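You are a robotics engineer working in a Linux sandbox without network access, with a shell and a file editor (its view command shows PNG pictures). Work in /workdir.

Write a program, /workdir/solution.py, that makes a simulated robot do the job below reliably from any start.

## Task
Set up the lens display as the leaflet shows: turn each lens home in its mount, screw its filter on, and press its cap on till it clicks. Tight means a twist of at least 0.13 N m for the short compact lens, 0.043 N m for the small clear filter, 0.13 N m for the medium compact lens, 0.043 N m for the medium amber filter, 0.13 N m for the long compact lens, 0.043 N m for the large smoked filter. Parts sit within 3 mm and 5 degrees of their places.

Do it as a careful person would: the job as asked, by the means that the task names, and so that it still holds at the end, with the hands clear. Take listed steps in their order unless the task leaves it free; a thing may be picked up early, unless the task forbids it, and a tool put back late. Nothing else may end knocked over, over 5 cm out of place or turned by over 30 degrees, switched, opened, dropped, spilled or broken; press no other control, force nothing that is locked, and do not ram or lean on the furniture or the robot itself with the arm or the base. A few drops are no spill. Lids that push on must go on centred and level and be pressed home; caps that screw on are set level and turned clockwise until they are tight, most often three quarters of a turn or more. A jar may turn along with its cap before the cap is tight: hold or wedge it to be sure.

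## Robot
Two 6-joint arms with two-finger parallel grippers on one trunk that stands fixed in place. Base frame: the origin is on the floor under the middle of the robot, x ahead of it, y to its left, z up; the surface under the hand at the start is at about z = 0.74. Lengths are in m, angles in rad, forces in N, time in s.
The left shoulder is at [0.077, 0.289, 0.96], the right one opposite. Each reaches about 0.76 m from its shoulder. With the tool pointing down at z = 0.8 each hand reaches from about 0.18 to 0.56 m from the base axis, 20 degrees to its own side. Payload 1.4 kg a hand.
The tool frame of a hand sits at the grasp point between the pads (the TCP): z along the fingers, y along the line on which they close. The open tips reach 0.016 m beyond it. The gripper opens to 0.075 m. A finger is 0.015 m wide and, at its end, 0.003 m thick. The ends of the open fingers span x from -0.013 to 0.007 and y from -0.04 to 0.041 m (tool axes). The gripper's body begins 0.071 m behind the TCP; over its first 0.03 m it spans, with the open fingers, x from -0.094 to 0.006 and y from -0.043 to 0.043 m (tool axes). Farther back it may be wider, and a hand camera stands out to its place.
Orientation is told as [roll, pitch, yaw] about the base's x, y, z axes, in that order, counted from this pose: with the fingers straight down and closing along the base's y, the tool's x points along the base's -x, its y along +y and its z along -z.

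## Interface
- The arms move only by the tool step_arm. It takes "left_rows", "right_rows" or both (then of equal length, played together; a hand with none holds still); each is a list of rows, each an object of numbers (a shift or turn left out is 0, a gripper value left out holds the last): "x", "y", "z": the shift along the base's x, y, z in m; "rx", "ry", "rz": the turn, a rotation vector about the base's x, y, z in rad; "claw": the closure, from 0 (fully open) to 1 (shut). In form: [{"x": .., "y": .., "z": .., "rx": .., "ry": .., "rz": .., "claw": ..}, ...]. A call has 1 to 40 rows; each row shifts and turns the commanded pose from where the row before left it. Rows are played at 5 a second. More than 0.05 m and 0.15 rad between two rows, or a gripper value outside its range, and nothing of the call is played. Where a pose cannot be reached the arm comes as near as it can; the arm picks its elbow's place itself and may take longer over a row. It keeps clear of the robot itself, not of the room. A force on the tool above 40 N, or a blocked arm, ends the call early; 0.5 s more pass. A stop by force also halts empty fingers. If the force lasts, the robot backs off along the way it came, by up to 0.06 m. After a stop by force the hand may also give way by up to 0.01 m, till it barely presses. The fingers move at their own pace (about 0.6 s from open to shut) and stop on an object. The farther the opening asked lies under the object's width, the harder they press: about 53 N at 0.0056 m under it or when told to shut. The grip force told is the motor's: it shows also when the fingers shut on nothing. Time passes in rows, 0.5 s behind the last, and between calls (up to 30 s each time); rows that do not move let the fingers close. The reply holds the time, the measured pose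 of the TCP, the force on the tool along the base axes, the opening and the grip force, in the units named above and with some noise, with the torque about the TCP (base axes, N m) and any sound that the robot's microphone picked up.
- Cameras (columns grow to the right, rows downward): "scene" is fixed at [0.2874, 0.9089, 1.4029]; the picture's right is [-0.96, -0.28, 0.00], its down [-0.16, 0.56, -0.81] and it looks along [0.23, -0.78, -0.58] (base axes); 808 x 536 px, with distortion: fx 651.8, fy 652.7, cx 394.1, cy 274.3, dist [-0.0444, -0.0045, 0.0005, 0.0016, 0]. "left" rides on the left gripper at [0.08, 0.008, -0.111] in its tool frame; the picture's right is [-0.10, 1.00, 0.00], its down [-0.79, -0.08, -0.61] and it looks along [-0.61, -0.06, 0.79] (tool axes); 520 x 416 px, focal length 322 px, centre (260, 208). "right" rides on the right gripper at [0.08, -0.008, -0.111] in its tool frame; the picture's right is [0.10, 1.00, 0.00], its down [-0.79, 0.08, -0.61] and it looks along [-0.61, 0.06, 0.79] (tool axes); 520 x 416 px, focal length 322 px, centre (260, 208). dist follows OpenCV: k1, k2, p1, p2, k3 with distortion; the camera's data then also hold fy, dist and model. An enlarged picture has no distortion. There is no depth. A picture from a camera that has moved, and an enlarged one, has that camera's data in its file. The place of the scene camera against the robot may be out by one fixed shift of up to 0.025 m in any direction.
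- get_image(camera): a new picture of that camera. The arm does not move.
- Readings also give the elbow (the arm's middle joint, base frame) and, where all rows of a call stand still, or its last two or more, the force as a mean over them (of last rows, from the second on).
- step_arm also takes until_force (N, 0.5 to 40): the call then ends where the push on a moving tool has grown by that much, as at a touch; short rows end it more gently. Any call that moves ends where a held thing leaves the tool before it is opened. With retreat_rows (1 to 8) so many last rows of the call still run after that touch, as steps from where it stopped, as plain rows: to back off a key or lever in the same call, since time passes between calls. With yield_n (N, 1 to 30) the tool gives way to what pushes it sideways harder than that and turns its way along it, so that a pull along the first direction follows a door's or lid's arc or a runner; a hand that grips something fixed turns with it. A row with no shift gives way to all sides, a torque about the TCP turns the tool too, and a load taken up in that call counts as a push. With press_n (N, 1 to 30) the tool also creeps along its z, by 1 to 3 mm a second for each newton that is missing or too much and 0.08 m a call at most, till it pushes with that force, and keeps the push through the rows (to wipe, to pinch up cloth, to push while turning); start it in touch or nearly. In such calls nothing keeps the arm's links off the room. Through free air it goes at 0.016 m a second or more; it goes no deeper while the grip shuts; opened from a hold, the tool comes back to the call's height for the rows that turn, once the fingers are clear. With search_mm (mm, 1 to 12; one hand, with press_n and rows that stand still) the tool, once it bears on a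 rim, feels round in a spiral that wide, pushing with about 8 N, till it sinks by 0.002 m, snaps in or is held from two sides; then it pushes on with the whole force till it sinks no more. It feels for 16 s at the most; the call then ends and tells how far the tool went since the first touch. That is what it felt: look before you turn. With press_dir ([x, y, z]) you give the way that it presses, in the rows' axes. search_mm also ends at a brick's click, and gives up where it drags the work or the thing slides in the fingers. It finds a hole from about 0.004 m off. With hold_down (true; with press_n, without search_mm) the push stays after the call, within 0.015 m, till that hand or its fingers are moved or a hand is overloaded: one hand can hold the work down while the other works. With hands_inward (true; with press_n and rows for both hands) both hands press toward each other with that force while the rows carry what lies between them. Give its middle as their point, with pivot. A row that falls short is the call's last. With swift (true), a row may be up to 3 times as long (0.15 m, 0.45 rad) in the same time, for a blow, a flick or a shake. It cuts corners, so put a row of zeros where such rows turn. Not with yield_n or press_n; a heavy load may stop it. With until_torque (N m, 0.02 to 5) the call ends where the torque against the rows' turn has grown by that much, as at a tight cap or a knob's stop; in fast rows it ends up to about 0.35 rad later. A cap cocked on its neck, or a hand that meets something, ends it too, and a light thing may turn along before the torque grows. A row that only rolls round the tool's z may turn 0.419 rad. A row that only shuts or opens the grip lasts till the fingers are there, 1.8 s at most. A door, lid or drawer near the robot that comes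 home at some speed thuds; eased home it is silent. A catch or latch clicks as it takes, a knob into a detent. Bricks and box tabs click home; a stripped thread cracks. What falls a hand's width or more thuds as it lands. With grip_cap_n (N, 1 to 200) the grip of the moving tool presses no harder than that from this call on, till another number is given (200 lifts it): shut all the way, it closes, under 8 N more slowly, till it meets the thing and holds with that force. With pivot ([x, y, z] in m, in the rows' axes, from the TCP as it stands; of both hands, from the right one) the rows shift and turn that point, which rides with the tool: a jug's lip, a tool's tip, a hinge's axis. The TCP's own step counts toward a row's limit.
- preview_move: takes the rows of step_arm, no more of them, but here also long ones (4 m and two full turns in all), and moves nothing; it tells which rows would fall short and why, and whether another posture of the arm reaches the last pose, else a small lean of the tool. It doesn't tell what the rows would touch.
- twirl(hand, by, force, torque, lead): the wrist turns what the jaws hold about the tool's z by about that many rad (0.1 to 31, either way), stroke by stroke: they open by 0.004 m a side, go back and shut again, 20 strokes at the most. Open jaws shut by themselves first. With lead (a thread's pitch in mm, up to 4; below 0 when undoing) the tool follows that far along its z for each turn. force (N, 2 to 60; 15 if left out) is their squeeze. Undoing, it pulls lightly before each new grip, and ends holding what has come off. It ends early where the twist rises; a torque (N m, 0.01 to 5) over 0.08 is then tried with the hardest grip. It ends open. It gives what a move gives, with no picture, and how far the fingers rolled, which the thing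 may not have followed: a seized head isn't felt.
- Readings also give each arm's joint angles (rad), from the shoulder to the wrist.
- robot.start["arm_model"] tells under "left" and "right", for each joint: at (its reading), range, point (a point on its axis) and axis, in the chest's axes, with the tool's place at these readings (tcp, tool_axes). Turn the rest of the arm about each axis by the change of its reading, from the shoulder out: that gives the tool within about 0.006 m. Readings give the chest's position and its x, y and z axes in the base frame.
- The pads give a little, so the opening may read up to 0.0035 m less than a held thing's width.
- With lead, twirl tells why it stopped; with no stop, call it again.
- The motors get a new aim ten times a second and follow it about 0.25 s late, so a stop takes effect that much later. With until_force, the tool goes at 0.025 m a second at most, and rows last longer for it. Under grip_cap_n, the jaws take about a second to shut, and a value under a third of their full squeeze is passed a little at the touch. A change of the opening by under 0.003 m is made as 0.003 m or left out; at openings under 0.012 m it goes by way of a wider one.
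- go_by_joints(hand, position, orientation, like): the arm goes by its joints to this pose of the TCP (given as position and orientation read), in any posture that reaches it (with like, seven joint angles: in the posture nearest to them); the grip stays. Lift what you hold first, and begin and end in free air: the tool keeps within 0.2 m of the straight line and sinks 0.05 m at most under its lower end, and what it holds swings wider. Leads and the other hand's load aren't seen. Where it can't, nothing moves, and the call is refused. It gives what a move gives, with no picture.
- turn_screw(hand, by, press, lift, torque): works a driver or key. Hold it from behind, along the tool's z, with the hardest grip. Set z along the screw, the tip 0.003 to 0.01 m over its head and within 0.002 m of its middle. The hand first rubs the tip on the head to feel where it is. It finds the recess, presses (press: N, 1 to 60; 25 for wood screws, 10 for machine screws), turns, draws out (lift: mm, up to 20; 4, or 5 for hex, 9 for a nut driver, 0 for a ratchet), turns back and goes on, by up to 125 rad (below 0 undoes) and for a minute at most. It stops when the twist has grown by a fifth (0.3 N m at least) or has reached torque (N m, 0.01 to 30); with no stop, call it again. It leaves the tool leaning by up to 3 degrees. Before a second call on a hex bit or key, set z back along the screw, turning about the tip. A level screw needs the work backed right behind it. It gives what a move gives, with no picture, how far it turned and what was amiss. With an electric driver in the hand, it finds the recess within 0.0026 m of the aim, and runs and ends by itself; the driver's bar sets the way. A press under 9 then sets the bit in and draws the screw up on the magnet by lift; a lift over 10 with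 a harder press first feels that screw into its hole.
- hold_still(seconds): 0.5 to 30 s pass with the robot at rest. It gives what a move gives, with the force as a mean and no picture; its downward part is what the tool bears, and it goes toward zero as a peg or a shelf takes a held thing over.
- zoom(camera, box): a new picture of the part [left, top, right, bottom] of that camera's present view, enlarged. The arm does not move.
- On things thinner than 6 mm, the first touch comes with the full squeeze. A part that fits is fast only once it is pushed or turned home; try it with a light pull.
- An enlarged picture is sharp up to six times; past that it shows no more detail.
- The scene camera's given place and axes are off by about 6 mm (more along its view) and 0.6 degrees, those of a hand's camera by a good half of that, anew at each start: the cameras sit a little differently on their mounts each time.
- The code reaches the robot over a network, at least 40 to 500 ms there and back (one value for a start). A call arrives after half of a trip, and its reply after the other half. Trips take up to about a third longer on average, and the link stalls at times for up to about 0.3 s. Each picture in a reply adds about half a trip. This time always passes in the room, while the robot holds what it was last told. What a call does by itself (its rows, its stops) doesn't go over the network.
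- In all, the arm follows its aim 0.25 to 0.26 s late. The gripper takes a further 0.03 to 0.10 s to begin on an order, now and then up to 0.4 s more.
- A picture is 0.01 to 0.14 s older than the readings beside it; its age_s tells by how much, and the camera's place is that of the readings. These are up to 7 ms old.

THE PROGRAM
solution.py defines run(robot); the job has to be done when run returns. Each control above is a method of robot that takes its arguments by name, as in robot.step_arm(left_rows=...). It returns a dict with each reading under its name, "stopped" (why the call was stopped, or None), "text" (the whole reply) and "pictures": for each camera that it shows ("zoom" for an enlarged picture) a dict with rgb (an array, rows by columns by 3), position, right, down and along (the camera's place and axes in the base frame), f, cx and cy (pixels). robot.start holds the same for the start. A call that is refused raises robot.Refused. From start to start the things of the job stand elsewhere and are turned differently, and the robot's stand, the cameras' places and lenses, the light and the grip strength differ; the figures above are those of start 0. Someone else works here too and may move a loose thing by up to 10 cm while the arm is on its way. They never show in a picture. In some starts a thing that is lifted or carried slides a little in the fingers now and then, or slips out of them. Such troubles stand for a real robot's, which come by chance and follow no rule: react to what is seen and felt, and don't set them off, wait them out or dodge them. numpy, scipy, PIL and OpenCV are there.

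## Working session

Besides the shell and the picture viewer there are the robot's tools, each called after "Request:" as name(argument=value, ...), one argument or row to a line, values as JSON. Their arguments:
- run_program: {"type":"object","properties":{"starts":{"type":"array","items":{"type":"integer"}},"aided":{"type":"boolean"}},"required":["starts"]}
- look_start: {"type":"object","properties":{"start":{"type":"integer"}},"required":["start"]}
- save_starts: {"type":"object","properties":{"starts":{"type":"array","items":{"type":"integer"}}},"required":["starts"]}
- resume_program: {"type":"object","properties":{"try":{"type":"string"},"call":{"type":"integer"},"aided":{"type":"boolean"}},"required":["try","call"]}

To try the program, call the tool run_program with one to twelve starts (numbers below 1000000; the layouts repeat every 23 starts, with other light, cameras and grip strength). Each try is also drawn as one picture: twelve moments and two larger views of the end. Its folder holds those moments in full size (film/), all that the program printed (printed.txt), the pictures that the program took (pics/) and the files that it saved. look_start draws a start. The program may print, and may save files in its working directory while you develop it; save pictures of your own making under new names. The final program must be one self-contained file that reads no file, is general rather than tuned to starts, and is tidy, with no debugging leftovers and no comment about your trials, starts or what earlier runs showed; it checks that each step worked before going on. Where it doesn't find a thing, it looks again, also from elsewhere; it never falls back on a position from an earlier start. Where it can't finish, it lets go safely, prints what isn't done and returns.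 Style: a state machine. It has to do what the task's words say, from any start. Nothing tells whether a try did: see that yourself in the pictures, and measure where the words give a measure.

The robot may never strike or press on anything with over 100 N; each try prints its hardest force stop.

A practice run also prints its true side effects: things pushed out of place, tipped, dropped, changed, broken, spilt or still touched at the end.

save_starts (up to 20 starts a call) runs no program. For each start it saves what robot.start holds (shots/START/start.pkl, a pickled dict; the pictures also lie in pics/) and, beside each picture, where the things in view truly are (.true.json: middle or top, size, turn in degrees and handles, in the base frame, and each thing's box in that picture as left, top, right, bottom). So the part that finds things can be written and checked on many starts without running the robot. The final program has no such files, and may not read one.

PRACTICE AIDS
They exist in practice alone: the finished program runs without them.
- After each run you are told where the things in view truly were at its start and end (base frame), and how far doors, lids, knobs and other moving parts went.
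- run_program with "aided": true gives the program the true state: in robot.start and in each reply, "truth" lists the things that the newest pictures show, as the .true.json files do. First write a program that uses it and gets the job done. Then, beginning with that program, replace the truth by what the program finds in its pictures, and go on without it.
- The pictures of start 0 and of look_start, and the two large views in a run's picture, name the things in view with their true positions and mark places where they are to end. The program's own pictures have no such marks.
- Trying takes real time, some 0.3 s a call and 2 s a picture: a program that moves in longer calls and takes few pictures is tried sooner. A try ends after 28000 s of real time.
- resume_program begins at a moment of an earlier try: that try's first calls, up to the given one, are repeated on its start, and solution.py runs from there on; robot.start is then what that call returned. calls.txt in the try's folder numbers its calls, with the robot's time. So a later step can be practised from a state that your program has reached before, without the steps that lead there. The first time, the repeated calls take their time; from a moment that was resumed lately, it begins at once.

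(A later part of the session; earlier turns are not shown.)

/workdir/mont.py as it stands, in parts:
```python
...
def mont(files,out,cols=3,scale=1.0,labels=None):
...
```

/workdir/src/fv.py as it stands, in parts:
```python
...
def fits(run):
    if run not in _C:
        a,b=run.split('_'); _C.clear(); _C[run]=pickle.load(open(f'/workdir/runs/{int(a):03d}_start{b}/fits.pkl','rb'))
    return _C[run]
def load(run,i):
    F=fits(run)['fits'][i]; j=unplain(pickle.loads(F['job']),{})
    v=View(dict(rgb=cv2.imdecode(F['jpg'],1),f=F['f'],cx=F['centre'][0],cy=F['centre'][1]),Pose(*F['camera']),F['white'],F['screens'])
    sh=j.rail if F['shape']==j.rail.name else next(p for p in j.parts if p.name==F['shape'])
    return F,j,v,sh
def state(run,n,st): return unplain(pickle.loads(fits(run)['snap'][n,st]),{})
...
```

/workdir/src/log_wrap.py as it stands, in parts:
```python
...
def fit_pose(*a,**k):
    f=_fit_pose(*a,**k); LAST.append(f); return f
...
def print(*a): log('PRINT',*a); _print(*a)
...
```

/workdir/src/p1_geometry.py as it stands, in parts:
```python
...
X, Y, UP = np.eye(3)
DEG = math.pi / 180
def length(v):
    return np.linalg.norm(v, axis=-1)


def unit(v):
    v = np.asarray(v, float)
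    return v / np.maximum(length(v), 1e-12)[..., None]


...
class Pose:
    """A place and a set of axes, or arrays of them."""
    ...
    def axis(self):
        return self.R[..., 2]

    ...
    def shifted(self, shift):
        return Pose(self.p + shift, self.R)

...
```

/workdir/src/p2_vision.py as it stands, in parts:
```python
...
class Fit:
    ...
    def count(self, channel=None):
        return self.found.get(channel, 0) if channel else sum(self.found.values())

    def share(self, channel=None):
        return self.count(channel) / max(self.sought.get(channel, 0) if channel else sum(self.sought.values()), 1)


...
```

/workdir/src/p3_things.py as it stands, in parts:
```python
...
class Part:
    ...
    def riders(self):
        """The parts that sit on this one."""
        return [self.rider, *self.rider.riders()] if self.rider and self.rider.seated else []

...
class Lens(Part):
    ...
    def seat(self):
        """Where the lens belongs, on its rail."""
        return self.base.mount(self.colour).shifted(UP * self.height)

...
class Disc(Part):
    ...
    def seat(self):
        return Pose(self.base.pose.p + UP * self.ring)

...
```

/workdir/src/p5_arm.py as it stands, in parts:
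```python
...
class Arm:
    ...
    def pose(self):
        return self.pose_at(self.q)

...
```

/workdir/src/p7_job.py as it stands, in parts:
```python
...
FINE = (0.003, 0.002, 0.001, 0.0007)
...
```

View /workdir/v/a.png

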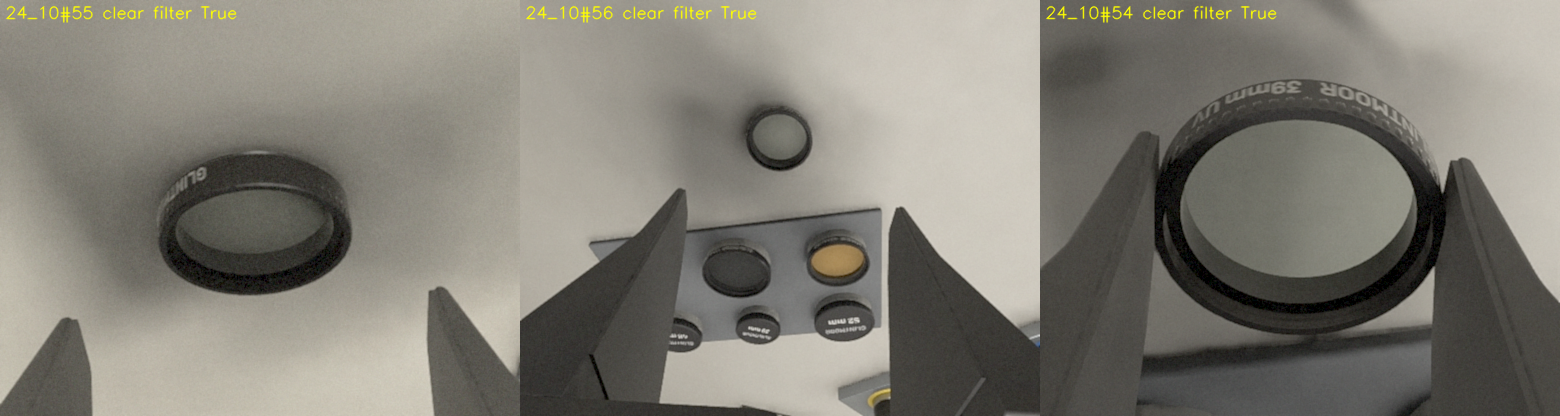

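```bash
cd /workdir/runs; awk '/== (plan|pick|find) amber filter/{f=1} f' 024_start10/log.txt | cut -c1-190 | grep -v "== plan" | head -120
```

```text
 556 1112.4    move left lean 20 cost 0.4 seat spots 69
 556 1112.4 == pick amber filter right [430.1 -101.3 754.7] true [423.0 -98.0 759.0] tilt 0 yaw -64.0
 559 1122.5     match#120 amber filter  OK 0.89 126 d [-3.7 3.1 8.1] tilt 1.3
 560 1123.5     settle [-1.4 -1.5 3.5] -> [-1.4 -1.5 3.5] rot 1.0 calls 0
 562 1125.1     match#121 amber filter  OK 0.92 128 d [0.4 0.4 0.2] tilt 1.0
 570 1133.8     settle [-2.8 2.3 4.4] -> [2.5 -6.6 4.4] rot 1.7 calls 8
 570 1133.8 PRINT amber filter: the fingers do not get to their place
 570 1133.8 == recover amber filter left [426.8 -97.9 763.0] true [423.0 -98.0 759.0] tilt 0 yaw -64.0
 573 1136.8 == find amber filter left [426.8 -97.9 763.0] true [423.0 -98.0 759.0] tilt 0 yaw -64.0
 576 1147.5     search#122 amber filter [428.8 -98.9 756.6][-0.01 -0.01  1.  ] true [423.0 -98.0 759.0] tilt 0 yaw -64.0
 576 1147.5    move left lean 20 cost 0.4 seat spots 69
 576 1147.5 == pick amber filter right [428.8 -98.9 756.6] true [423.0 -98.0 759.0] tilt 0 yaw -64.0
 579 1158.5     match#123 amber filter  OK 0.89 126 d [-2.2 0.7 6.4] tilt 1.3
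 581 1160.5     settle [-3.5 1.2 5.1] -> [-0.5 0.1 -1.8] rot 0.2 calls 1
 583 1161.9     match#124 amber filter  OK 0.92 129 d [0.1 0.1 0.0] tilt 1.2
 591 1170.5     settle [-1.6 2.3 6.9] -> [-0.6 -1.9 3.7] rot 0.7 calls 8
 591 1170.5 PRINT amber filter: the fingers do not get to their place
 591 1170.5 == recover amber filter left [426.6 -98.1 762.9] true [423.0 -98.0 759.0] tilt 0 yaw -64.0
 594 1173.6 == find amber filter left [426.6 -98.1 762.9] true [423.0 -98.0 759.0] tilt 0 yaw -64.0
 597 1184.0     search#125 amber filter [429.4 -97.6 754.7][0. 0. 1.] true [423.0 -98.0 759.0] tilt 0 yaw -64.0
 597 1184.0    move left lean 20 cost 0.4 seat spots 69
 597 1184.0 == pick amber filter right [429.4 -97.6 754.7] true [423.0 -98.0 759.0] tilt 0 yaw -64.0
 600 1195.1     match#126 amber filter  OK 0.90 128 d [-2.9 -0.9 8.5] tilt 1.2
 602 1197.2     settle [-3.4 1.8 2.8] -> [-0.6 -0.0 -0.6] rot 0.3 calls 1
 604 1198.6     match#127 amber filter  OK 0.92 128 d [0.5 1.2 -0.2] tilt 1.2
 606 1200.7     settle [-2.9 -0.0 5.6] -> [-0.2 -0.4 0.2] rot 0.3 calls 2
 607 1202.3     grip [47.3] 31.2 moved [0.7 -0.6 -0.9]
 608 1204.3 == insert amber filter left [427.0 -97.4 763.0] true [418.0 -95.0 801.0] tilt 1 yaw -64.0
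 610 1206.9     match#128 amber filter held OK 0.68 60 d [-0.2 0.2 0.4] tilt 0.3
 610 1206.9     match#129 medium lens  OK 0.70 64 d [-2.3 2.6 0.0] tilt 0.1
 613 1210.6     settle [-2.2 -1.6 4.2] -> [0.5 0.6 -0.6] rot 0.2 calls 2
 614 1210.6     match#130 amber filter held OK 0.83 57 d [0.3 -0.2 -0.0] tilt 0.4
 614 1210.6     match#131 medium lens  OK 0.66 87 d [1.1 -0.3 -0.4] tilt 0.4
 620 1215.8     settle [-1.3 -0.4 1.8] -> [-0.4 0.2 0.3] rot 0.7 calls 5
 623 1218.8     lower [-2.1 -0.9 3.0] rot 0.6 calls 3
 626 1222.1 == tighten amber filter left [520.7 127.2 815.6] true [515.0 124.0 816.0] tilt 0 yaw -33.0
 628 1226.3     match#132 medium lens  OK 0.61 65 d [-0.9 -1.6 3.7] tilt 0.2
 630 1228.2     match#133 medium lens  OK 0.64 70 d [-0.2 -0.7 0.4] tilt 0.4
 638 1237.5     settle [-0.9 -1.3 9.9] -> [-7.0 1.9 -19.8] rot 1.6 calls 8
 639 1240.1     grip [53.6] 16.2 moved [5.4 -1.9 -2.0]
 648 1251.6     settle [-7.5 0.9 -23.7] -> [-7.0 1.1 -13.6] rot 1.2 calls 8
 649 1253.5     grip [53.3] 15.9 moved [4.3 -3.4 -0.6]
 658 1264.9     settle [-6.2 -0.6 -16.7] -> [0.4 0.0 6.0] rot 0.5 calls 8
 659 1269.9     grip [0.0] 1.5 moved [0.1 0.2 -0.3]
 668 1281.8     settle [0.6 0.5 7.0] -> [1.0 -0.2 8.5] rot 0.7 calls 8
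 669 1286.6     grip [0.0] 11.4 moved [0.3 0.1 -0.3]
 670 1287.8 PRINT amber filter: the fingers do not get a hold of it on its seat
 670 1287.8 == recover amber filter left [519.5 124.9 819.7] true [515.0 124.0 816.0] tilt 0 yaw -34.0
 673 1290.8 == tighten amber filter left [519.5 124.9 819.7] true [515.0 124.0 816.0] tilt 0 yaw -34.0
 675 1292.3     match#134 medium lens  OK 0.60 68 d [-1.3 -2.1 0.6] tilt 0.2
 677 1294.2     match#135 medium lens  OK 0.68 78 d [0.5 2.1 -0.5] tilt 0.5
 679 1296.2     settle [-3.4 -3.1 7.1] -> [-0.3 0.9 -0.7] rot 0.4 calls 2
 680 1298.6     grip [47.6] 16.4 moved [0.3 -1.4 -0.2]
 682 1306.4     stroke 139 of 140 lean 15 off [-0.6 2.2 -2.3] T [-0.1, 0.03, 0.01] F [-1.6, 0.1, 1.6] gap [47.6]
 686 1315.5     settle [-4.2 1.1 2.5] -> [-0.8 0.5 0.3] rot 0.4 calls 1
 687 1319.0     grip [47.6] 16.1 moved [0.0 -1.9 -2.0]
 689 1328.0     stroke 140 of 140 lean 15 off [-0.5 1.1 -2.7] T [-0.08, -0.3, 0.03] F [1.3, 0.4, 4.3] gap [47.6]
 696 1340.8     settle [-4.3 0.4 3.3] -> [0.5 -0.2 -0.2] rot 0.1 calls 4
 697 1343.9     grip [47.6] 15.7 moved [-0.1 -0.0 0.5]
 699 1351.5     stroke 139 of 140 lean 15 off [-0.9 0.8 -1.0] T [-0.09, -0.04, 0.02] F [-1.2, 0.0, 1.0] gap [47.8]
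 703 1360.5     settle [-4.9 0.7 4.1] -> [0.2 -0.1 0.1] rot 0.2 calls 1
 704 1363.7     grip [47.8] 16.4 moved [-0.5 -0.7 -0.1]
 706 1372.3     stroke 140 of 140 lean 16 off [-0.6 0.7 -1.8] T [-0.1, -0.27, -0.03] F [-2.0, 0.8, 4.5] gap [47.8]
 710 1381.4     settle [-5.4 0.6 4.7] -> [-0.9 0.0 0.5] rot 0.1 calls 1
 711 1384.5     grip [47.6] 16.0 moved [1.6 1.4 -0.6]
 713 1391.7     stroke 140 of 140 lean 16 off [-1.5 0.6 -1.7] T [-0.04, 0.05, 0.06] F [-1.8, 0.3, -0.3] gap [47.6]
 720 1404.0     settle [-4.7 0.0 5.4] -> [-0.3 1.0 -0.2] rot 0.1 calls 4
 721 1406.4     grip [47.6] 16.2 moved [-0.1 -2.4 -0.3]
 723 1410.4       ! stopped in row 6 (left hand): the torque grew by the amount asked; the commanded pose is now the measured one []
 723 1410.4     stroke 22 of 140 lean 16 off [-4.6 -5.2 -0.9] T [-0.12, -0.06, -0.06] F [0.0, -0.5, 0.8] gap [47.6]
 727 1414.7     settle [-1.7 -1.2 1.7] -> [0.5 0.7 0.3] rot 0.6 calls 1
 728 1417.0     grip [47.6] 16.4 moved [1.0 0.3 -1.1]
 730 1419.1       ! stopped in row 3 (left hand): the torque grew by the amount asked; the commanded pose is now the measured one []
 730 1419.1     stroke 3 of 141 lean 15 off [-2.2 -5.4 -1.1] T [0.13, 0.1, -0.07] F [-1.8, 0.3, -0.9] gap [47.6]
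 733 1422.3 == next_part amber filter left [518.8 124.9 819.8] true [515.0 124.0 815.0] tilt 0 yaw -33.0
 733 1422.3    move right lean 35 cost 1.2 seat spots 69
 733 1422.3 == pick smoked filter left [477.6 -175.4 757.6] true [470.0 -163.0 759.0] tilt 0 yaw -44.0
 736 1431.2     match#136 smoked filter  OK 0.76 59 d [-5.6 9.5 -0.3] tilt 1.3
 736 1431.2 == find smoked filter right [477.6 -175.4 757.6] true [470.0 -163.0 759.0] tilt 0 yaw -44.0
 738 1433.6     search#137 smoked filter [475.4 -164.8 755.9][0.   0.01 1.  ] true [470.0 -163.0 759.0] tilt 0 yaw -44.0
 738 1433.6    move right lean 35 cost 1.2 seat spots 69
 738 1433.6 == pick smoked filter right [475.4 -164.8 755.9] true [470.0 -163.0 759.0] tilt 0 yaw -44.0
 740 1436.1     match#138 smoked filter  OK 0.77 60 d [-2.7 -0.9 1.9] tilt 1.3
 740 1436.1 == find smoked filter right [475.4 -164.8 755.9] true [470.0 -163.0 759.0] tilt 0 yaw -44.0
 742 1438.3     search#139 smoked filter [475.9 -164.7 755.7][-0.    0.01  1.  ] true [470.0 -163.0 759.0] tilt 0 yaw -44.0
 742 1438.3    move right lean 35 cost 1.2 seat spots 69
 742 1438.3 == pick smoked filter right [475.9 -164.7 755.7] true [470.0 -163.0 759.0] tilt 0 yaw -44.0
 744 1440.8     match#140 smoked filter  OK 0.81 63 d [-2.3 -3.1 1.9] tilt 1.4
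 744 1440.8 == find smoked filter right [475.9 -164.7 755.7] true [470.0 -163.0 759.0] tilt 0 yaw -44.0
 746 1443.0     search#141 smoked filter [475.3 -164.9 756.7][0.   0.01 1.  ] true [470.0 -163.0 759.0] tilt 0 yaw -44.0
 746 1443.0    move right lean 35 cost 1.2 seat spots 69
 746 1443.0 == pick smoked filter right [475.3 -164.9 756.7] true [470.0 -163.0 759.0] tilt 0 yaw -44.0
 748 1445.5     match#142 smoked filter  OK 0.81 63 d [-1.4 -2.8 0.8] tilt 1.4
 748 1445.5 == find smoked filter right [475.3 -164.9 756.7] true [470.0 -163.0 759.0] tilt 0 yaw -44.0
 750 1447.7     search#143 smoked filter [475.7 -164.6 755.6][0.   0.01 1.  ] true [470.0 -163.0 759.0] tilt 0 yaw -44.0
 750 1447.7    move right lean 35 cost 1.2 seat spots 69
 750 1447.7 == pick smoked filter right [475.7 -164.6 755.6] true [470.0 -163.0 759.0] tilt 0 yaw -44.0
 752 1450.2     match#144 smoked filter  OK 0.78 61 d [-2.6 -3.3 2.5] tilt 1.2
 752 1450.2 == find smoked filter right [475.7 -164.6 755.6] true [470.0 -163.0 759.0] tilt 0 yaw -44.0
 754 1452.4     search#145 smoked filter [475.4 -165.0 756.1][0.   0.01 1.  ] true [470.0 -163.0 759.0] tilt 0 yaw -44.0
 754 1452.4    move right lean 35 cost 1.2 seat spots 69
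 754 1452.4 == pick smoked filter right [475.4 -165.0 756.1] true [470.0 -163.0 759.0] tilt 0 yaw -44.0
 756 1454.7     match#146 smoked filter  OK 0.81 63 d [-2.3 -3.0 1.7] tilt 1.3
 758 1456.5     settle [3.1 1.8 1.5] -> [-1.0 -0.9 -1.5] rot 0.2 calls 1
 760 1458.1     match#147 smoked filter  OK 0.79 58 d [0.1 1.8 -1.0] tilt 1.5
 760 1458.1 PRINT smoked filter: it is not between the fingers
 760 1458.1 == recover smoked filter right [473.1 -168.0 757.8] true [470.0 -163.0 759.0] tilt 0 yaw -44.0
 763 1461.3 == find smoked filter right [473.1 -168.0 757.8] true [470.0 -163.0 759.0] tilt 0 yaw -44.0
 765 1463.3     search#148 smoked filter [475.7 -164.7 755.6][-0.  0.  1.] true [470.0 -163.0 759.0] tilt 0 yaw -44.0
 765 1463.3    move right lean 35 cost 1.2 seat spots 69
 765 1463.3 == pick smoked filter right [475.7 -164.7 755.6] true [470.0 -163.0 759.0] tilt 0 yaw -44.0
 767 1465.8     match#149 smoked filter  OK 0.79 62 d [-2.2 -3.1 2.0] tilt 1.3
 767 1465.8 == find smoked filter right [475.7 -164.7 755.6] true [470.0 -163.0 759.0] tilt 0 yaw -44.0
 769 1468.0     search#150 smoked filter [475.6 -164.6 755.4][-0.    0.01  1.  ] true [470.0 -163.0 759.0] tilt 0 yaw -44.0
 769 1468.0    move right lean 35 cost 1.2 seat spots 69
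 769 1468.0 == pick smoked filter right [475.6 -164.6 755.4] true [470.0 -163.0 759.0] tilt 0 yaw -44.0
 771 1470.5     match#151 smoked filter  OK 0.78 61 d [-0.9 -3.1 1.8] tilt 1.6
 771 1470.5 == find smoked filter right [475.6 -164.6 755.4] true [470.0 -163.0 759.0] tilt 0 yaw -44.0
 773 1472.7     search#152 smoked filter [475.5 -164.9 756.1][-0.    0.01  1.  ] true [470.0 -163.0 759.0] tilt 0 yaw -44.0
 773 1472.7    move right lean 35 cost 1.2 seat spots 69
```

```bash
cd /workdir/runs; ls 024_start10; sed -n '624,645p' 024_start10/calls.txt | cut -c1-260; cat 024_start10/printed.txt | sort | uniq -c | sort -rn | head -20
```

```text
calls.txt
film
film.png
fits.pkl
log.txt
pics
printed.txt
solution.py
survey.pkl
624 1219.7 s step_arm
625 1220.7 s step_arm
626 1222.1 s step_arm
627 1226.3 s step_arm
628 1226.4 s zoom
629 1228.2 s step_arm
630 1228.2 s zoom
631 1229.4 s step_arm
632 1230.4 s step_arm
633 1231.2 s step_arm
634 1232.4 s step_arm
635 1233.7 s step_arm
636 1235.1 s step_arm
637 1236.5 s step_arm
638 1237.5 s step_arm
639 1240.1 s step_arm
640 1241.1 s step_arm
641 1243.1 s step_arm
642 1244.3 s step_arm
643 1245.6 s step_arm
644 1246.6 s step_arm
645 1248.2 s step_arm
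      8 clear filter: it gets no nearer to its seat
      7 medium cap: it gets no nearer to its seat
      6 smoked filter: it gets no nearer to its seat
      2 smoked filter: it is not between the fingers
      2 long lens: it does not go into its seat
      2 amber filter: the fingers do not get to their place
      1 medium cap: it does not click
      1 amber filter: the fingers do not get a hold of it on its seat
      1 Not done: clear filter, smoked filter, small cap, medium cap, large cap
```

```bash
cd /workdir/runs; for s in 20 10 22; do echo "--- $s"; n=$(grep -n "does not go into its seat" 024_start$s/log.txt | head -1 | cut -d: -f1); sed -n "$((n-34)),$((n+3))p" 024_start$s/log.txt | cut -c1-170; done
```

```text
--- 20
  82  142.5     stroke 63 of -160 lean 5 off [4.2 -4.4 -1.2] T [-0.04, 0.12, -0.09] F [2.5, 1.6, 2.4] gap [49.3]
  93  153.9     settle [-1.5 -1.6 -4.3] -> [-1.9 -1.3 -1.8] rot 0.7 calls 8
  94  156.0     grip [49.3] 16.8 moved [3.3 2.8 -0.3]
  96  158.0       ! stopped in row 3 (right hand): the torque grew by the amount asked; the commanded pose is now the measured one []
  96  158.0     stroke 2 of -160 lean 5 off [4.7 -3.5 -2.1] T [0.13, -0.25, -0.05] F [-1.2, 0.7, 2.1] gap [49.3]
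  99  161.1 == next_part short lens right [470.4 -13.8 778.5] true [474.0 -19.0 778.0] tilt 0 yaw 56.0
  99  161.1 == find medium lens right [336.8 285.4 768.1] true [343.0 279.0 767.0] tilt 0 yaw -165.0
 102  172.5     search#9 medium lens [339.9 284.0 768.1][ 0.04 -0.01  1.  ] true [343.0 279.0 767.0] tilt 0 yaw -165.0
 102  172.5 == plan medium lens left [339.9 284.0 768.1] true [343.0 279.0 767.0] tilt 0 yaw -165.0
 102  172.5    move left lean 4 cost 0.0 seat spots 50
 102  172.5 == pick medium lens left [339.9 284.0 768.1] true [343.0 279.0 767.0] tilt 0 yaw -165.0
 104  174.1     match#10 medium lens  OK 0.81 92 d [-1.0 1.8 1.6] tilt 1.9
 105  175.1     settle [2.8 0.0 1.0] -> [2.8 0.0 1.0] rot 0.9 calls 0
 107  176.6     match#11 medium lens  OK 0.82 90 d [-1.0 -0.1 0.4] tilt 1.5
 109  178.3     settle [2.7 1.0 2.4] -> [0.7 0.4 -1.8] rot 0.4 calls 2
 110  180.1     grip [53.2] 27.8 moved [0.5 -0.6 -0.0]
 111  182.0 == insert medium lens left [338.2 285.4 770.1] true [340.0 280.0 813.0] tilt 0 yaw -165.0
 113  184.8     match#12 medium lens held OK 0.53 59 d [-0.2 -0.3 0.1] tilt 1.2
 113  184.8     match#13 lens display rail  OK 0.87 148 d [3.0 -3.2 -0.2] tilt 0.4
 114  186.3     settle [0.8 0.8 1.6] -> [0.8 0.8 1.6] rot 0.5 calls 0
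 115  186.3     match#14 medium lens held OK 0.62 69 d [-0.3 0.3 0.5] tilt 0.3
 115  186.3     match#15 lens display rail  OK 0.72 81 d [-0.6 0.5 1.3] tilt 0.2
 121  191.6     settle [0.6 -0.0 1.0] -> [0.3 0.0 0.6] rot 0.4 calls 5
 124  194.7     lower [0.2 -0.1 7.0] rot 0.5 calls 3
 127  197.8     settle [-2.4 1.8 -3.9] -> [1.4 -0.3 2.8] rot 0.3 calls 1
 128  197.8     match#16 medium lens held OK 0.65 72 d [-0.4 0.2 0.5] tilt 0.6
 128  197.8     match#17 lens display rail  OK 0.85 90 d [0.2 0.0 0.3] tilt 0.2
 129  199.1     settle [-0.3 0.2 0.2] -> [-0.3 0.2 0.2] rot 0.1 calls 0
 132  202.2     lower [-0.9 0.0 7.4] rot 0.2 calls 3
 135  205.3     settle [-4.0 2.0 -4.6] -> [0.4 -0.6 0.9] rot 0.2 calls 1
 136  205.3     match#18 medium lens held OK 0.68 75 d [0.1 -0.0 -0.1] tilt 0.1
 136  205.3     match#19 lens display rail  OK 0.81 91 d [0.1 0.1 -0.1] tilt 0.3
 139  208.3     settle [1.3 -1.5 2.4] -> [-0.1 -0.5 -0.3] rot 0.3 calls 2
 142  211.4     lower [0.1 -0.2 7.5] rot 0.3 calls 3
 143  212.8 PRINT medium lens: it does not go into its seat
 143  212.8 == recover medium lens left [466.2 75.0 802.9] true [464.0 74.0 793.0] tilt 1 yaw 165.0
 144  213.9 == set_down medium lens left [457.8 80.0 822.8] true [462.0 75.0 818.0] tilt 1 yaw 165.0
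 146  215.9     match#20 medium lens held OK 0.75 85 d [1.3 -0.9 -1.5] tilt 1.2
--- 10
 152  224.8     match#19 long lens  OK 0.96 105 d [0.1 -2.1 0.0] tilt 0.8
 153  225.8     settle [-1.3 0.2 -0.1] -> [-1.3 0.2 -0.1] rot 0.2 calls 0
 155  227.4     match#20 long lens  OK 0.99 75 d [0.0 2.1 -0.7] tilt 0.1
 156  228.4     settle [-2.0 -2.5 2.1] -> [0.5 0.7 0.8] rot 0.4 calls 1
 157  230.0     grip [57.7] 32.7 moved [3.8 -0.4 1.3]
 158  232.0 == set_down long lens left [551.8 310.7 769.0] true [544.0 305.0 807.0] tilt 89 yaw -35.0
 160  236.8     match#21 long lens held OK 0.97 61 d [-0.1 -0.4 -0.3] tilt 0.8
 164  241.2     lower [0.3 0.9 -1.0] rot 0.3 calls 3
 167  244.4 == plan long lens left [360.4 300.7 781.0] true [353.0 296.0 779.0] tilt 0 yaw 60.0
 167  244.4    move left lean 0 cost 0.0 seat spots 68
 167  244.4 == pick long lens left [360.4 300.7 781.0] true [353.0 296.0 779.0] tilt 0 yaw 60.0
 169  249.1     match#22 long lens  OK 0.84 92 d [-1.3 -3.4 -1.6] tilt 0.8
 170  250.2     settle [1.3 0.6 1.0] -> [1.3 0.6 1.0] rot 0.2 calls 0
 172  251.8     match#23 long lens  OK 0.80 81 d [-0.4 0.2 0.5] tilt 0.7
 174  253.5     settle [1.5 0.5 3.2] -> [-1.0 0.7 -1.1] rot 0.3 calls 2
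 175  255.2     grip [57.2] 32.6 moved [1.0 0.1 -0.2]
 176  257.1 == insert long lens left [358.1 297.4 779.9] true [352.0 296.0 825.0] tilt 1 yaw 60.0
 178  259.2     match#24 long lens held FAIL 0.80 39 d [-0.4 0.1 0.4] tilt 1.4
 178  259.2     match#25 lens display rail  OK 0.97 83 d [-1.2 -1.4 -1.3] tilt 0.0
 179  260.9     settle [1.4 -0.3 -0.2] -> [1.4 -0.3 -0.2] rot 0.1 calls 0
 180  260.9     match#26 long lens held OK 0.96 47 d [-0.5 0.2 0.6] tilt 1.5
 180  260.9     match#27 lens display rail  OK 1.00 28 d [0.5 -0.2 -0.4] tilt 0.1
 188  267.9     settle [-0.7 0.5 -1.0] -> [-0.3 -0.2 -0.0] rot 0.1 calls 7
 191  271.1     lower [0.5 -0.1 7.3] rot 0.0 calls 3
 193  273.4     settle [-0.1 -0.2 -1.9] -> [-0.1 -0.2 -1.9] rot 0.2 calls 0
 194  273.4     match#28 long lens held OK 0.96 47 d [-0.3 0.3 0.4] tilt 0.6
 194  273.4     match#29 lens display rail  OK 1.00 28 d [0.7 -0.1 -0.0] tilt 0.0
 195  274.6     settle [-0.2 -0.3 0.6] -> [-0.2 -0.3 0.6] rot 0.2 calls 0
 198  277.8     lower [-0.2 -0.4 7.8] rot 0.3 calls 3
 200  280.0     settle [0.5 -0.3 -2.5] -> [0.5 -0.3 -2.5] rot 0.2 calls 0
 201  280.0     match#30 long lens held FAIL 0.94 45 d [-0.2 0.1 0.2] tilt 0.4
 201  280.0     match#31 lens display rail  OK 0.91 31 d [0.1 0.0 -0.1] tilt 0.0
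 207  285.3     settle [0.9 -0.6 1.9] -> [-0.4 -0.2 0.4] rot 0.1 calls 5
 210  288.5     lower [1.0 0.7 7.7] rot 0.1 calls 3
 211  289.9 PRINT long lens: it does not go into its seat
 211  289.9 == recover long lens left [437.4 163.8 810.2] true [432.0 162.0 808.0] tilt 1 yaw 39.0
 212  291.1 == set_down long lens left [432.2 165.5 836.2] true [430.0 163.0 832.0] tilt 0 yaw 39.0
 214  293.0     match#32 long lens held OK 0.97 61 d [-0.1 0.1 0.3] tilt 0.3
--- 22
 158  282.5     match#22 long lens  OK 0.99 112 d [-1.1 0.3 -1.4] tilt 0.2
 159  284.1     settle [-0.2 2.1 -1.0] -> [-0.2 2.1 -1.0] rot 0.4 calls 0
 161  286.0     match#23 long lens  OK 1.00 86 d [-0.6 -2.5 0.2] tilt 0.7
 163  289.0     settle [-1.4 3.9 -0.3] -> [-0.6 1.0 0.1] rot 0.2 calls 2
 164  290.7     grip [57.3] 30.5 moved [-0.9 0.4 -0.9]
 165  293.0 == set_down long lens left [406.5 196.4 767.6] true [400.0 193.0 812.0] tilt 89 yaw -133.0
 167  299.1     match#24 long lens held OK 0.62 50 d [0.7 -0.2 -1.4] tilt 1.3
 172  305.9     lower [-1.3 0.5 -8.4] rot 0.9 calls 4
 175  309.9 == plan long lens left [279.1 260.3 773.6] true [279.0 254.0 779.0] tilt 0 yaw -55.0
 175  309.9    move left lean 0 cost 0.0 seat spots 57
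 175  309.9 == pick long lens left [279.1 260.3 773.6] true [279.0 254.0 779.0] tilt 0 yaw -55.0
 177  314.7     match#25 long lens  OK 0.95 105 d [0.2 -3.3 5.5] tilt 0.9
 178  316.3     settle [0.3 -0.0 -0.8] -> [0.3 -0.0 -0.8] rot 0.6 calls 0
 180  318.0     match#26 long lens  OK 0.97 107 d [-0.5 -0.3 0.1] tilt 0.5
 181  319.6     settle [0.5 0.5 2.3] -> [-0.2 -0.3 -1.0] rot 0.4 calls 1
 182  321.4     grip [57.1] 30.2 moved [-0.4 0.3 -0.4]
 183  323.7 == insert long lens left [278.4 256.7 779.1] true [278.0 254.0 825.0] tilt 0 yaw -55.0
 185  326.2     match#27 long lens held OK 1.00 54 d [-0.5 0.3 0.7] tilt 0.9
 185  326.2     match#28 lens display rail  OK 0.84 76 d [1.5 -1.7 -2.6] tilt 0.1
 186  328.3     settle [0.2 -0.4 0.3] -> [0.2 -0.4 0.3] rot 0.2 calls 0
 187  328.3     match#29 long lens held OK 1.00 61 d [-0.0 0.1 0.1] tilt 0.2
 187  328.3     match#30 lens display rail  OK 0.82 50 d [0.6 -0.5 0.0] tilt 0.1
 196  338.8     settle [-0.2 -1.6 1.1] -> [0.5 -0.9 0.8] rot 0.6 calls 8
 199  342.8     lower [0.2 -0.5 8.7] rot 0.6 calls 3
 201  345.5     settle [-0.2 -0.7 0.1] -> [-0.2 -0.7 0.1] rot 0.4 calls 0
 202  345.5     match#31 long lens held OK 1.00 61 d [-0.1 0.1 0.1] tilt 0.1
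 202  345.5     match#32 lens display rail  OK 0.77 54 d [0.6 0.6 -0.3] tilt 0.2
 211  355.9     settle [0.2 -1.0 1.4] -> [0.4 -0.6 1.0] rot 0.4 calls 8
 214  360.2     lower [0.2 -0.6 8.5] rot 0.4 calls 3
 216  362.9     settle [0.4 -1.6 -0.2] -> [0.4 -1.6 -0.2] rot 0.4 calls 0
 217  362.9     match#33 long lens held OK 1.00 61 d [0.0 -0.0 -0.1] tilt 0.2
 217  362.9     match#34 lens display rail  OK 0.75 56 d [-0.3 0.6 0.0] tilt 0.2
 226  373.3     settle [1.1 -1.7 1.5] -> [0.8 -0.6 0.4] rot 0.6 calls 8
 229  377.3     lower [0.6 -1.1 8.1] rot 0.5 calls 3
 230  379.0 PRINT long lens: it does not go into its seat
 230  379.0 == recover long lens left [312.9 93.8 811.8] true [309.0 94.0 808.0] tilt 1 yaw -83.0
 231  380.4 == set_down long lens left [308.3 97.2 837.4] true [307.0 95.0 833.0] tilt 0 yaw -83.0
 233  382.7     match#35 long lens held OK 1.00 56 d [-0.1 0.1 0.2] tilt 0.1
```

```bash
cd /workdir/src; cat > t_seat.py <<'E'
from fv import *
for run,n in (('24_20',143),('24_10',211),('24_22',230)):
    j=state(run,n,'recover'); a=j.arm; p=j.part
    now=a.pose@a.hold
    print(run,p.name,'held middle',((now@(UP*-p.height/2))*1000).round(1),'seat middle',((p.seat()@(UP*-p.height/2))*1000).round(1),'tilt',now.axis.round(3),'lead',((a.aim-a.q)/DEG).round(2),a.load, 'yaw rail',math.atan2(j.rail.pose.R[1,0],j.rail.pose.R[0,0])/DEG)
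E
python t_seat.py; cd ../runs; for s in 20 10 22; do grep -n "medium lens\|long lens" 024_start$s/log.txt | grep "== tighten\|== next_part\|== insert\|== recover" | cut -c1-150; grep -n "lower" 024_start$s/log.txt | head -12 | cut -c1-100;  done
```

```text
24_20 medium lens held middle [460.5  79.3 798.2] seat middle [464.9  76.4 786.7] tilt [ 0.012 -0.004  1.   ] lead [ 0.14 -1.36 -1.72  0.96  0.35  0.39] [0.   0.   1.35 0.   0.   0.  ] yaw rail 95.2181873027398
24_10 long lens held middle [434.7 164.6 812. ] seat middle [436.6 163.7 797.5] tilt [ 0.014 -0.004  1.   ] lead [-0.   -1.81 -0.63  0.67 -0.12  0.11] [0.   0.   1.95 0.   0.   0.  ] yaw rail 155.2452145293022
24_22 long lens held middle [309.7  95.7 812. ] seat middle [311.1  94.9 797.2] tilt [ 0.004 -0.001  1.   ] lead [ 0.06 -1.5  -1.16  1.35  0.26 -0.23] [0.   0.   1.95 0.   0.   0.  ] yaw rail -179.1564657829265
55: 111  182.0 == insert medium lens left [338.2 285.4 770.1] true [340.0 280.0 813.0] tilt 0 yaw -165.0
74: 143  212.8 == recover medium lens left [466.2 75.0 802.9] true [464.0 74.0 793.0] tilt 1 yaw 165.0
86: 161  232.3 == insert medium lens left [322.8 97.7 770.7] true [322.0 98.0 812.0] tilt 0 yaw 155.0
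105: 192  261.8 == recover medium lens left [466.5 78.4 801.7] true [467.0 73.0 794.0] tilt 2 yaw 163.0
117: 210  281.2 == insert medium lens left [323.7 97.3 770.6] true [323.0 96.0 812.0] tilt 0 yaw 154.0
135: 263  328.9 == tighten medium lens left [465.8 76.9 787.5] true [467.0 73.0 785.0] tilt 0 yaw 163.0
146: 288  362.8 == next_part medium lens left [464.5 79.4 787.6] true [467.0 73.0 785.0] tilt 0 yaw 104.0
168: 319  407.8 == insert long lens left [276.7 540.6 783.6] true [282.0 531.0 823.0] tilt 0 yaw 124.0
181: 353  442.3 == tighten long lens left [457.1 169.6 797.6] true [460.0 165.0 797.0] tilt 0 yaw 56.0
192: 377  474.3 == next_part long lens left [456.4 171.7 799.0] true [460.0 165.0 797.0] tilt 0 yaw -3.0
32:  67  112.7     lower [0.4 -1.1 -1.4] rot 0.5 calls 4
62: 124  194.7     lower [0.2 -0.1 7.0] rot 0.5 calls 3
67: 132  202.2     lower [-0.9 0.0 7.4] rot 0.2 calls 3
72: 142  211.4     lower [0.1 -0.2 7.5] rot 0.3 calls 3
77: 150  220.3     lower [1.0 -1.7 0.7] rot 0.7 calls 3
93: 170  241.2     lower [0.6 0.1 6.7] rot 0.6 calls 3
98: 179  249.5     lower [-1.4 -0.3 6.7] rot 0.6 calls 3
103: 191  260.5     lower [-0.1 0.6 7.4] rot 0.2 calls 3
108: 199  269.4     lower [1.6 -2.1 0.8] rot 0.7 calls 3
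124: 228  296.9     lower [-1.3 1.5 6.9] rot 0.1 calls 3
129: 241  308.4     lower [-1.0 -0.6 7.5] rot 0.5 calls 3
134: 260  325.8     lower [-2.2 1.0 1.4] rot 0.2 calls 3
55: 109  165.5 == insert medium lens left [671.4 305.1 768.6] true [659.0 303.0 803.0] tilt 2 yaw 118.0
63: 124  180.7 == tighten medium lens left [519.8 124.3 784.6] true [515.0 124.0 785.0] tilt 0 yaw 118.0
74: 148  215.3 == next_part medium lens left [520.7 125.8 787.4] true [515.0 124.0 785.0] tilt 0 yaw 59.0
96: 176  257.1 == insert long lens left [358.1 297.4 779.9] true [352.0 296.0 825.0] tilt 1 yaw 60.0
115: 211  289.9 == recover long lens left [437.4 163.8 810.2] true [432.0 162.0 808.0] tilt 1 yaw 39.0
127: 229  308.8 == insert long lens left [324.0 219.0 779.5] true [316.0 218.0 826.0] tilt 0 yaw 40.0
146: 260  338.6 == recover long lens left [437.4 164.6 812.9] true [434.0 162.0 811.0] tilt 1 yaw 39.0
158: 278  357.9 == insert long lens left [325.1 219.1 779.8] true [319.0 217.0 827.0] tilt 0 yaw 42.0
166: 295  373.9 == tighten long lens left [435.7 163.1 797.4] true [431.0 163.0 797.0] tilt 0 yaw 42.0
177: 318  406.6 == next_part long lens left [437.5 163.8 798.7] true [431.0 163.0 797.0] tilt 0 yaw -16.0
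32:  66  111.2     lower [1.1 -0.4 0.3] rot 0.3 calls 4
62: 121  177.5     lower [0.1 -0.2 0.7] rot 0.4 calls 3
87: 164  241.2     lower [0.3 0.9 -1.0] rot 0.3 calls 3
103: 191  271.1     lower [0.5 -0.1 7.3] rot 0.0 calls 3
108: 198  277.8     lower [-0.2 -0.4 7.8] rot 0.3 calls 3
113: 210  288.5     lower [1.0 0.7 7.7] rot 0.1 calls 3
118: 218  297.6     lower [0.7 -0.1 -0.7] rot 0.2 calls 3
134: 238  317.8     lower [0.4 -0.4 7.0] rot 0.2 calls 3
139: 247  326.0     lower [0.6 -0.1 7.8] rot 0.2 calls 3
144: 259  337.2     lower [0.8 -0.4 7.8] rot 0.0 calls 3
149: 267  346.5     lower [0.6 0.1 0.2] rot 0.0 calls 3
165: 292  370.7     lower [-1.0 0.0 2.5] rot 0.4 calls 3
69: 121  218.1 == insert medium lens left [429.0 467.7 768.2] true [434.0 456.0 809.0] tilt 1 yaw 172.0
77: 134  236.5 == tighten medium lens left [402.0 96.9 785.2] true [399.0 95.0 785.0] tilt 0 yaw 114.0
88: 154  271.5 == next_part medium lens left [401.4 97.5 787.1] true [399.0 95.0 785.0] tilt 0 yaw 53.0
110: 183  323.7 == insert long lens left [278.4 256.7 779.1] true [278.0 254.0 825.0] tilt 0 yaw -55.0
129: 230  379.0 == recover long lens left [312.9 93.8 811.8] true [309.0 94.0 808.0] tilt 1 yaw -83.0
141: 249  404.0 == insert long lens left [325.8 -22.2 783.1] true [321.0 -19.0 820.0] tilt 1 yaw -94.0
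160: 292  454.6 == recover long lens left [310.6 96.9 811.1] true [308.0 94.0 808.0] tilt 1 yaw -83.0
172: 310  479.0 == insert long lens left [328.0 -22.6 782.6] true [320.0 -17.0 794.0] tilt 1 yaw -96.0
180: 331  509.0 == recover long lens left [311.5 95.5 815.7] true [307.0 94.0 797.0] tilt 0 yaw -85.0
192: 352  538.0 == insert long lens left [315.0 -9.1 783.6] true [308.0 -5.0 815.0] tilt 2 yaw -95.0
205: 392  586.6 == tighten long lens left [310.8 95.2 797.3] true [308.0 94.0 797.0] tilt 0 yaw -85.0
216: 411  622.9 == next_part long lens left [308.8 93.7 799.0] true [307.0 94.0 797.0] tilt 0 yaw -157.0
46:  85  158.5     lower [-0.6 0.5 1.5] rot 0.3 calls 4
76: 131  232.5     lower [-0.5 0.9 1.7] rot 0.3 calls 4
101: 172  305.9     lower [-1.3 0.5 -8.4] rot 0.9 calls 4
117: 199  342.8     lower [0.2 -0.5 8.7] rot 0.6 calls 3
122: 214  360.2     lower [0.2 -0.6 8.5] rot 0.4 calls 3
127: 229  377.3     lower [0.6 -1.1 8.1] rot 0.5 calls 3
132: 237  388.6     lower [1.3 -1.2 2.7] rot 0.7 calls 3
148: 261  418.5     lower [0.7 -0.8 8.4] rot 0.4 calls 3
153: 277  436.9     lower [0.6 -0.7 8.5] rot 0.6 calls 3
158: 291  452.9     lower [0.6 -1.2 8.5] rot 0.5 calls 3
163: 299  463.9     lower [1.7 -1.2 3.7] rot 0.6 calls 3
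183: 338  519.1     lower [-1.9 3.8 19.3] rot 1.0 calls 3
```

View /workdir/start0/pics/000_scene.png

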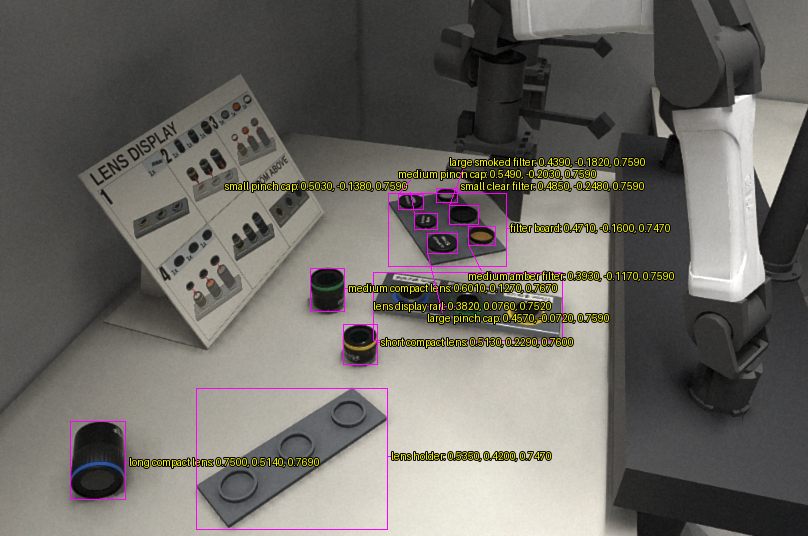

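```bash
cd /workdir/src; cat > t_bias.py <<'E'
from fv import *
for run in ('24_10','24_16','24_20','24_22'):
    for i,F in enumerate(fits(run)['fits']):
        if F['kind']!='match' or 'lens' not in F['shape'] or 'rail' in F['shape']: continue
        F,j,v,sh=load(run,i)
        if not sh.seated or sh.riders() or j.arm.held: continue
        oth=[p for p in j.parts if p.pose is not None and p is not sh]
        fl=fit_pose([v],sh,Pose(*F['fit']),FINE[1:]+FINE[-1:],np.array([.02,.02,.02,.002,.002,.02]),oth,prior=sh.pose)
        sh.pose=fl.pose
        g=j.rail.pose.shifted(fl.pose.p-sh.seat().p)
        fr=fit_pose([v],j.rail,g,FINE+FINE[-1:],np.array([.02,.02,.02,.002,.002,.02]),oth+[sh])
        j.rail.pose=fr.pose
        d=fl.pose.p-sh.seat().p; ray=unit(v.camera.p-fl.pose.p)
        print(run,i,sh.name[:6],j.arm.hand[0],'dist %.3f el %.0f'%(length(v.camera.p-fl.pose.p),math.asin(ray[2])/DEG),'lens %.2f %d rail %.2f %d'%(fl.share(),fl.count(),fr.share(),fr.count()),'d',(d*1000).round(1),'toward cam %.1f'%(d@ray*1000))
E
python t_bias.py; python fv.py 24_20:12,14,15 24_22:29,30 24_10:27
```

```text
24_10 7 short  l dist 0.169 el 19 lens 0.96 155 rail 0.62 50 d [0.4 0.2 2.2] toward cam 0.2
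24_10 8 short  l dist 0.135 el 11 lens 0.96 156 rail 0.68 51 d [-0.2  0.1  2.4] toward cam 0.6
24_10 16 medium l dist 0.158 el 48 lens 0.78 87 rail 0.77 108 d [-0.6 -0.6  3.2] toward cam 2.9
24_10 17 medium l dist 0.126 el 41 lens 0.86 151 rail 0.91 64 d [-0.   0.3  2.4] toward cam 1.4
24_10 50 long l l dist 0.155 el 58 lens 0.83 91 rail 0.95 58 d [0.1 0.4 2.6] toward cam 2.0
24_10 51 long l l dist 0.124 el 51 lens 0.83 90 rail 1.00 53 d [-0.1  0.1  3.1] toward cam 2.3
24_16 7 short  l dist 0.177 el 59 lens 0.80 91 rail 0.73 76 d [ 0.9  1.3 -0.1] toward cam -0.9
24_16 8 short  l dist 0.141 el 53 lens 0.77 86 rail 0.68 44 d [0.7 1.1 0.9] toward cam -0.1
24_16 16 medium l dist 0.174 el 53 lens 0.78 87 rail 0.69 86 d [-0.   0.4  1.4] toward cam 0.9
24_16 17 medium l dist 0.141 el 46 lens 0.86 95 rail 0.77 44 d [-0.2  0.2  2.3] toward cam 1.7
24_16 34 long l l dist 0.180 el 23 lens 0.89 186 rail 1.00 28 d [0.1 0.4 2.4] toward cam 0.7
24_16 35 long l l dist 0.149 el 14 lens 0.87 184 rail 1.00 27 d [0.6 0.4 2. ] toward cam -0.2
24_20 7 short  r dist 0.179 el 55 lens 0.91 103 rail 0.66 100 d [-0.8 -0.2  1.1] toward cam 0.6
24_20 8 short  r dist 0.146 el 46 lens 0.92 103 rail 0.58 64 d [-0.8  0.1  1.1] toward cam 0.3
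24_20 42 medium l dist 0.156 el 52 lens 0.75 85 rail 0.80 93 d [0.2 0.2 1.3] toward cam 0.9
24_20 43 medium l dist 0.125 el 46 lens 0.75 83 rail 0.85 63 d [0.4 0.3 1.4] toward cam 0.6
24_20 56 long l l dist 0.153 el 58 lens 0.80 89 rail 0.91 29 d [ 0.2 -0.2  2.6] toward cam 2.2
24_20 57 long l l dist 0.123 el 50 lens 0.75 79 rail 1.00 29 d [0.4 0.1 1.7] toward cam 1.2
24_22 10 short  l dist 0.173 el 53 lens 0.92 105 rail 0.64 63 d [-0.5 -0.   2.6] toward cam 2.2
24_22 11 short  l dist 0.142 el 46 lens 0.90 100 rail 0.70 42 d [-0.6 -0.1  2.5] toward cam 2.0
24_22 19 medium l dist 0.166 el 57 lens 0.83 84 rail 0.70 83 d [-1.2 -0.1  2.8] toward cam 2.7
24_22 20 medium l dist 0.136 el 49 lens 0.81 76 rail 0.84 42 d [-0.9 -0.1  2.4] toward cam 2.2
24_22 62 long l l dist 0.159 el 57 lens 0.91 101 rail 0.95 57 d [-0.5  0.6  1.5] toward cam 1.2
24_22 63 long l l dist 0.127 el 48 lens 0.92 87 rail 0.85 46 d [-0.5  0.5  1.7] toward cam 1.2
```

View /workdir/v/a.png

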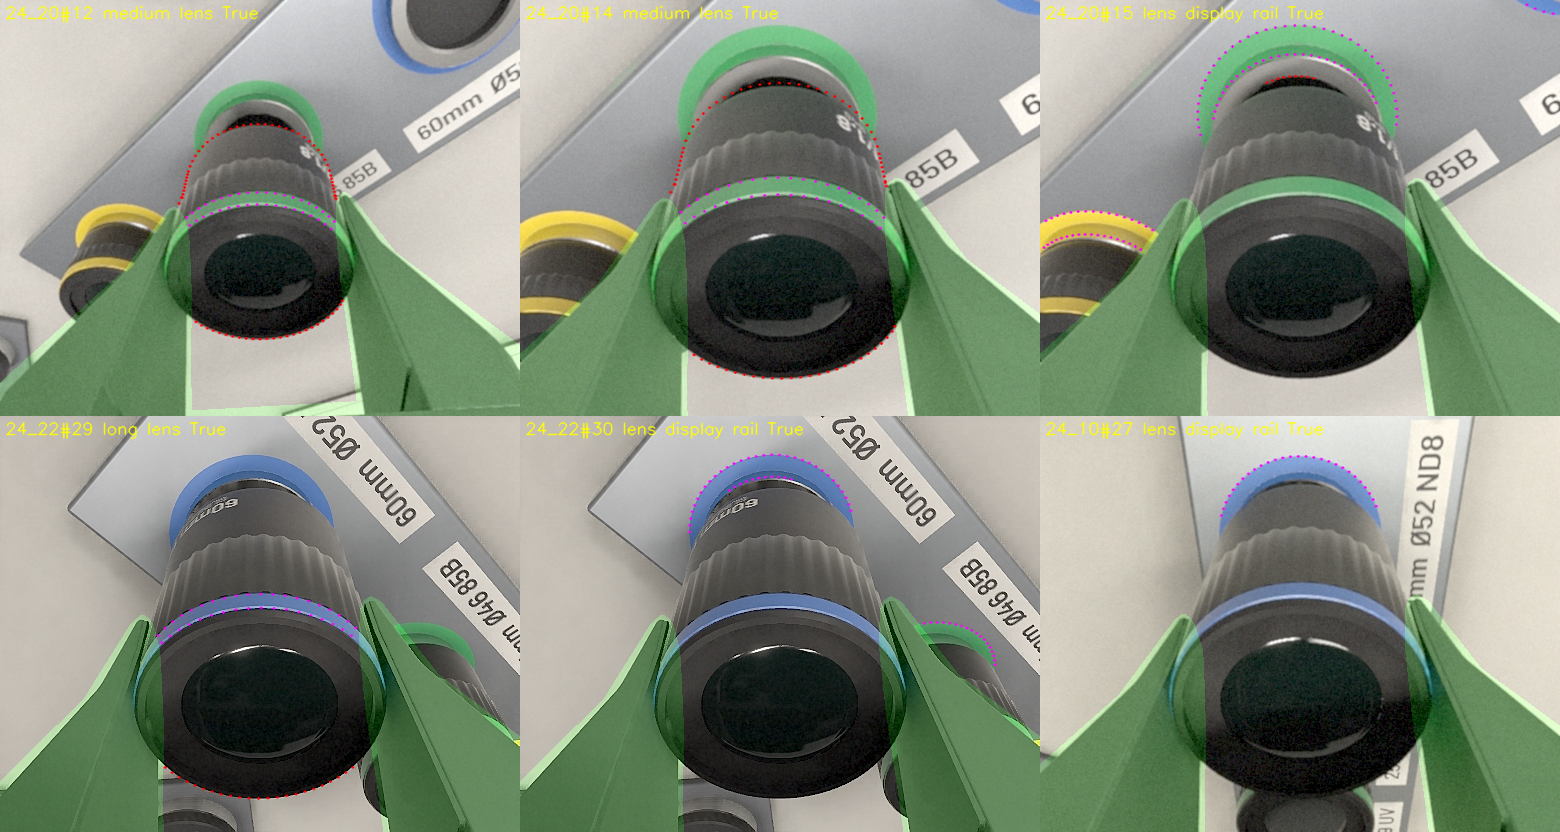

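```bash
cd /workdir/src; cat > t_mount.py <<'E'
from fv import *
ims=[]
for run,i in (('24_10',8),('24_16',35),('24_10',6),('24_16',33)):
    F,j,v,sh=load(run,i); print(F['shape'],F['n'])
    ims.append(cv2.resize(v.rgb,(780,624),interpolation=cv2.INTER_CUBIC))
mont(ims,'../v/a.png',2,1.0,['a','b','c','d'])
E
python t_mount.py
```

```text
short lens 73
long lens 242
lens display rail 59
lens display rail 221
```

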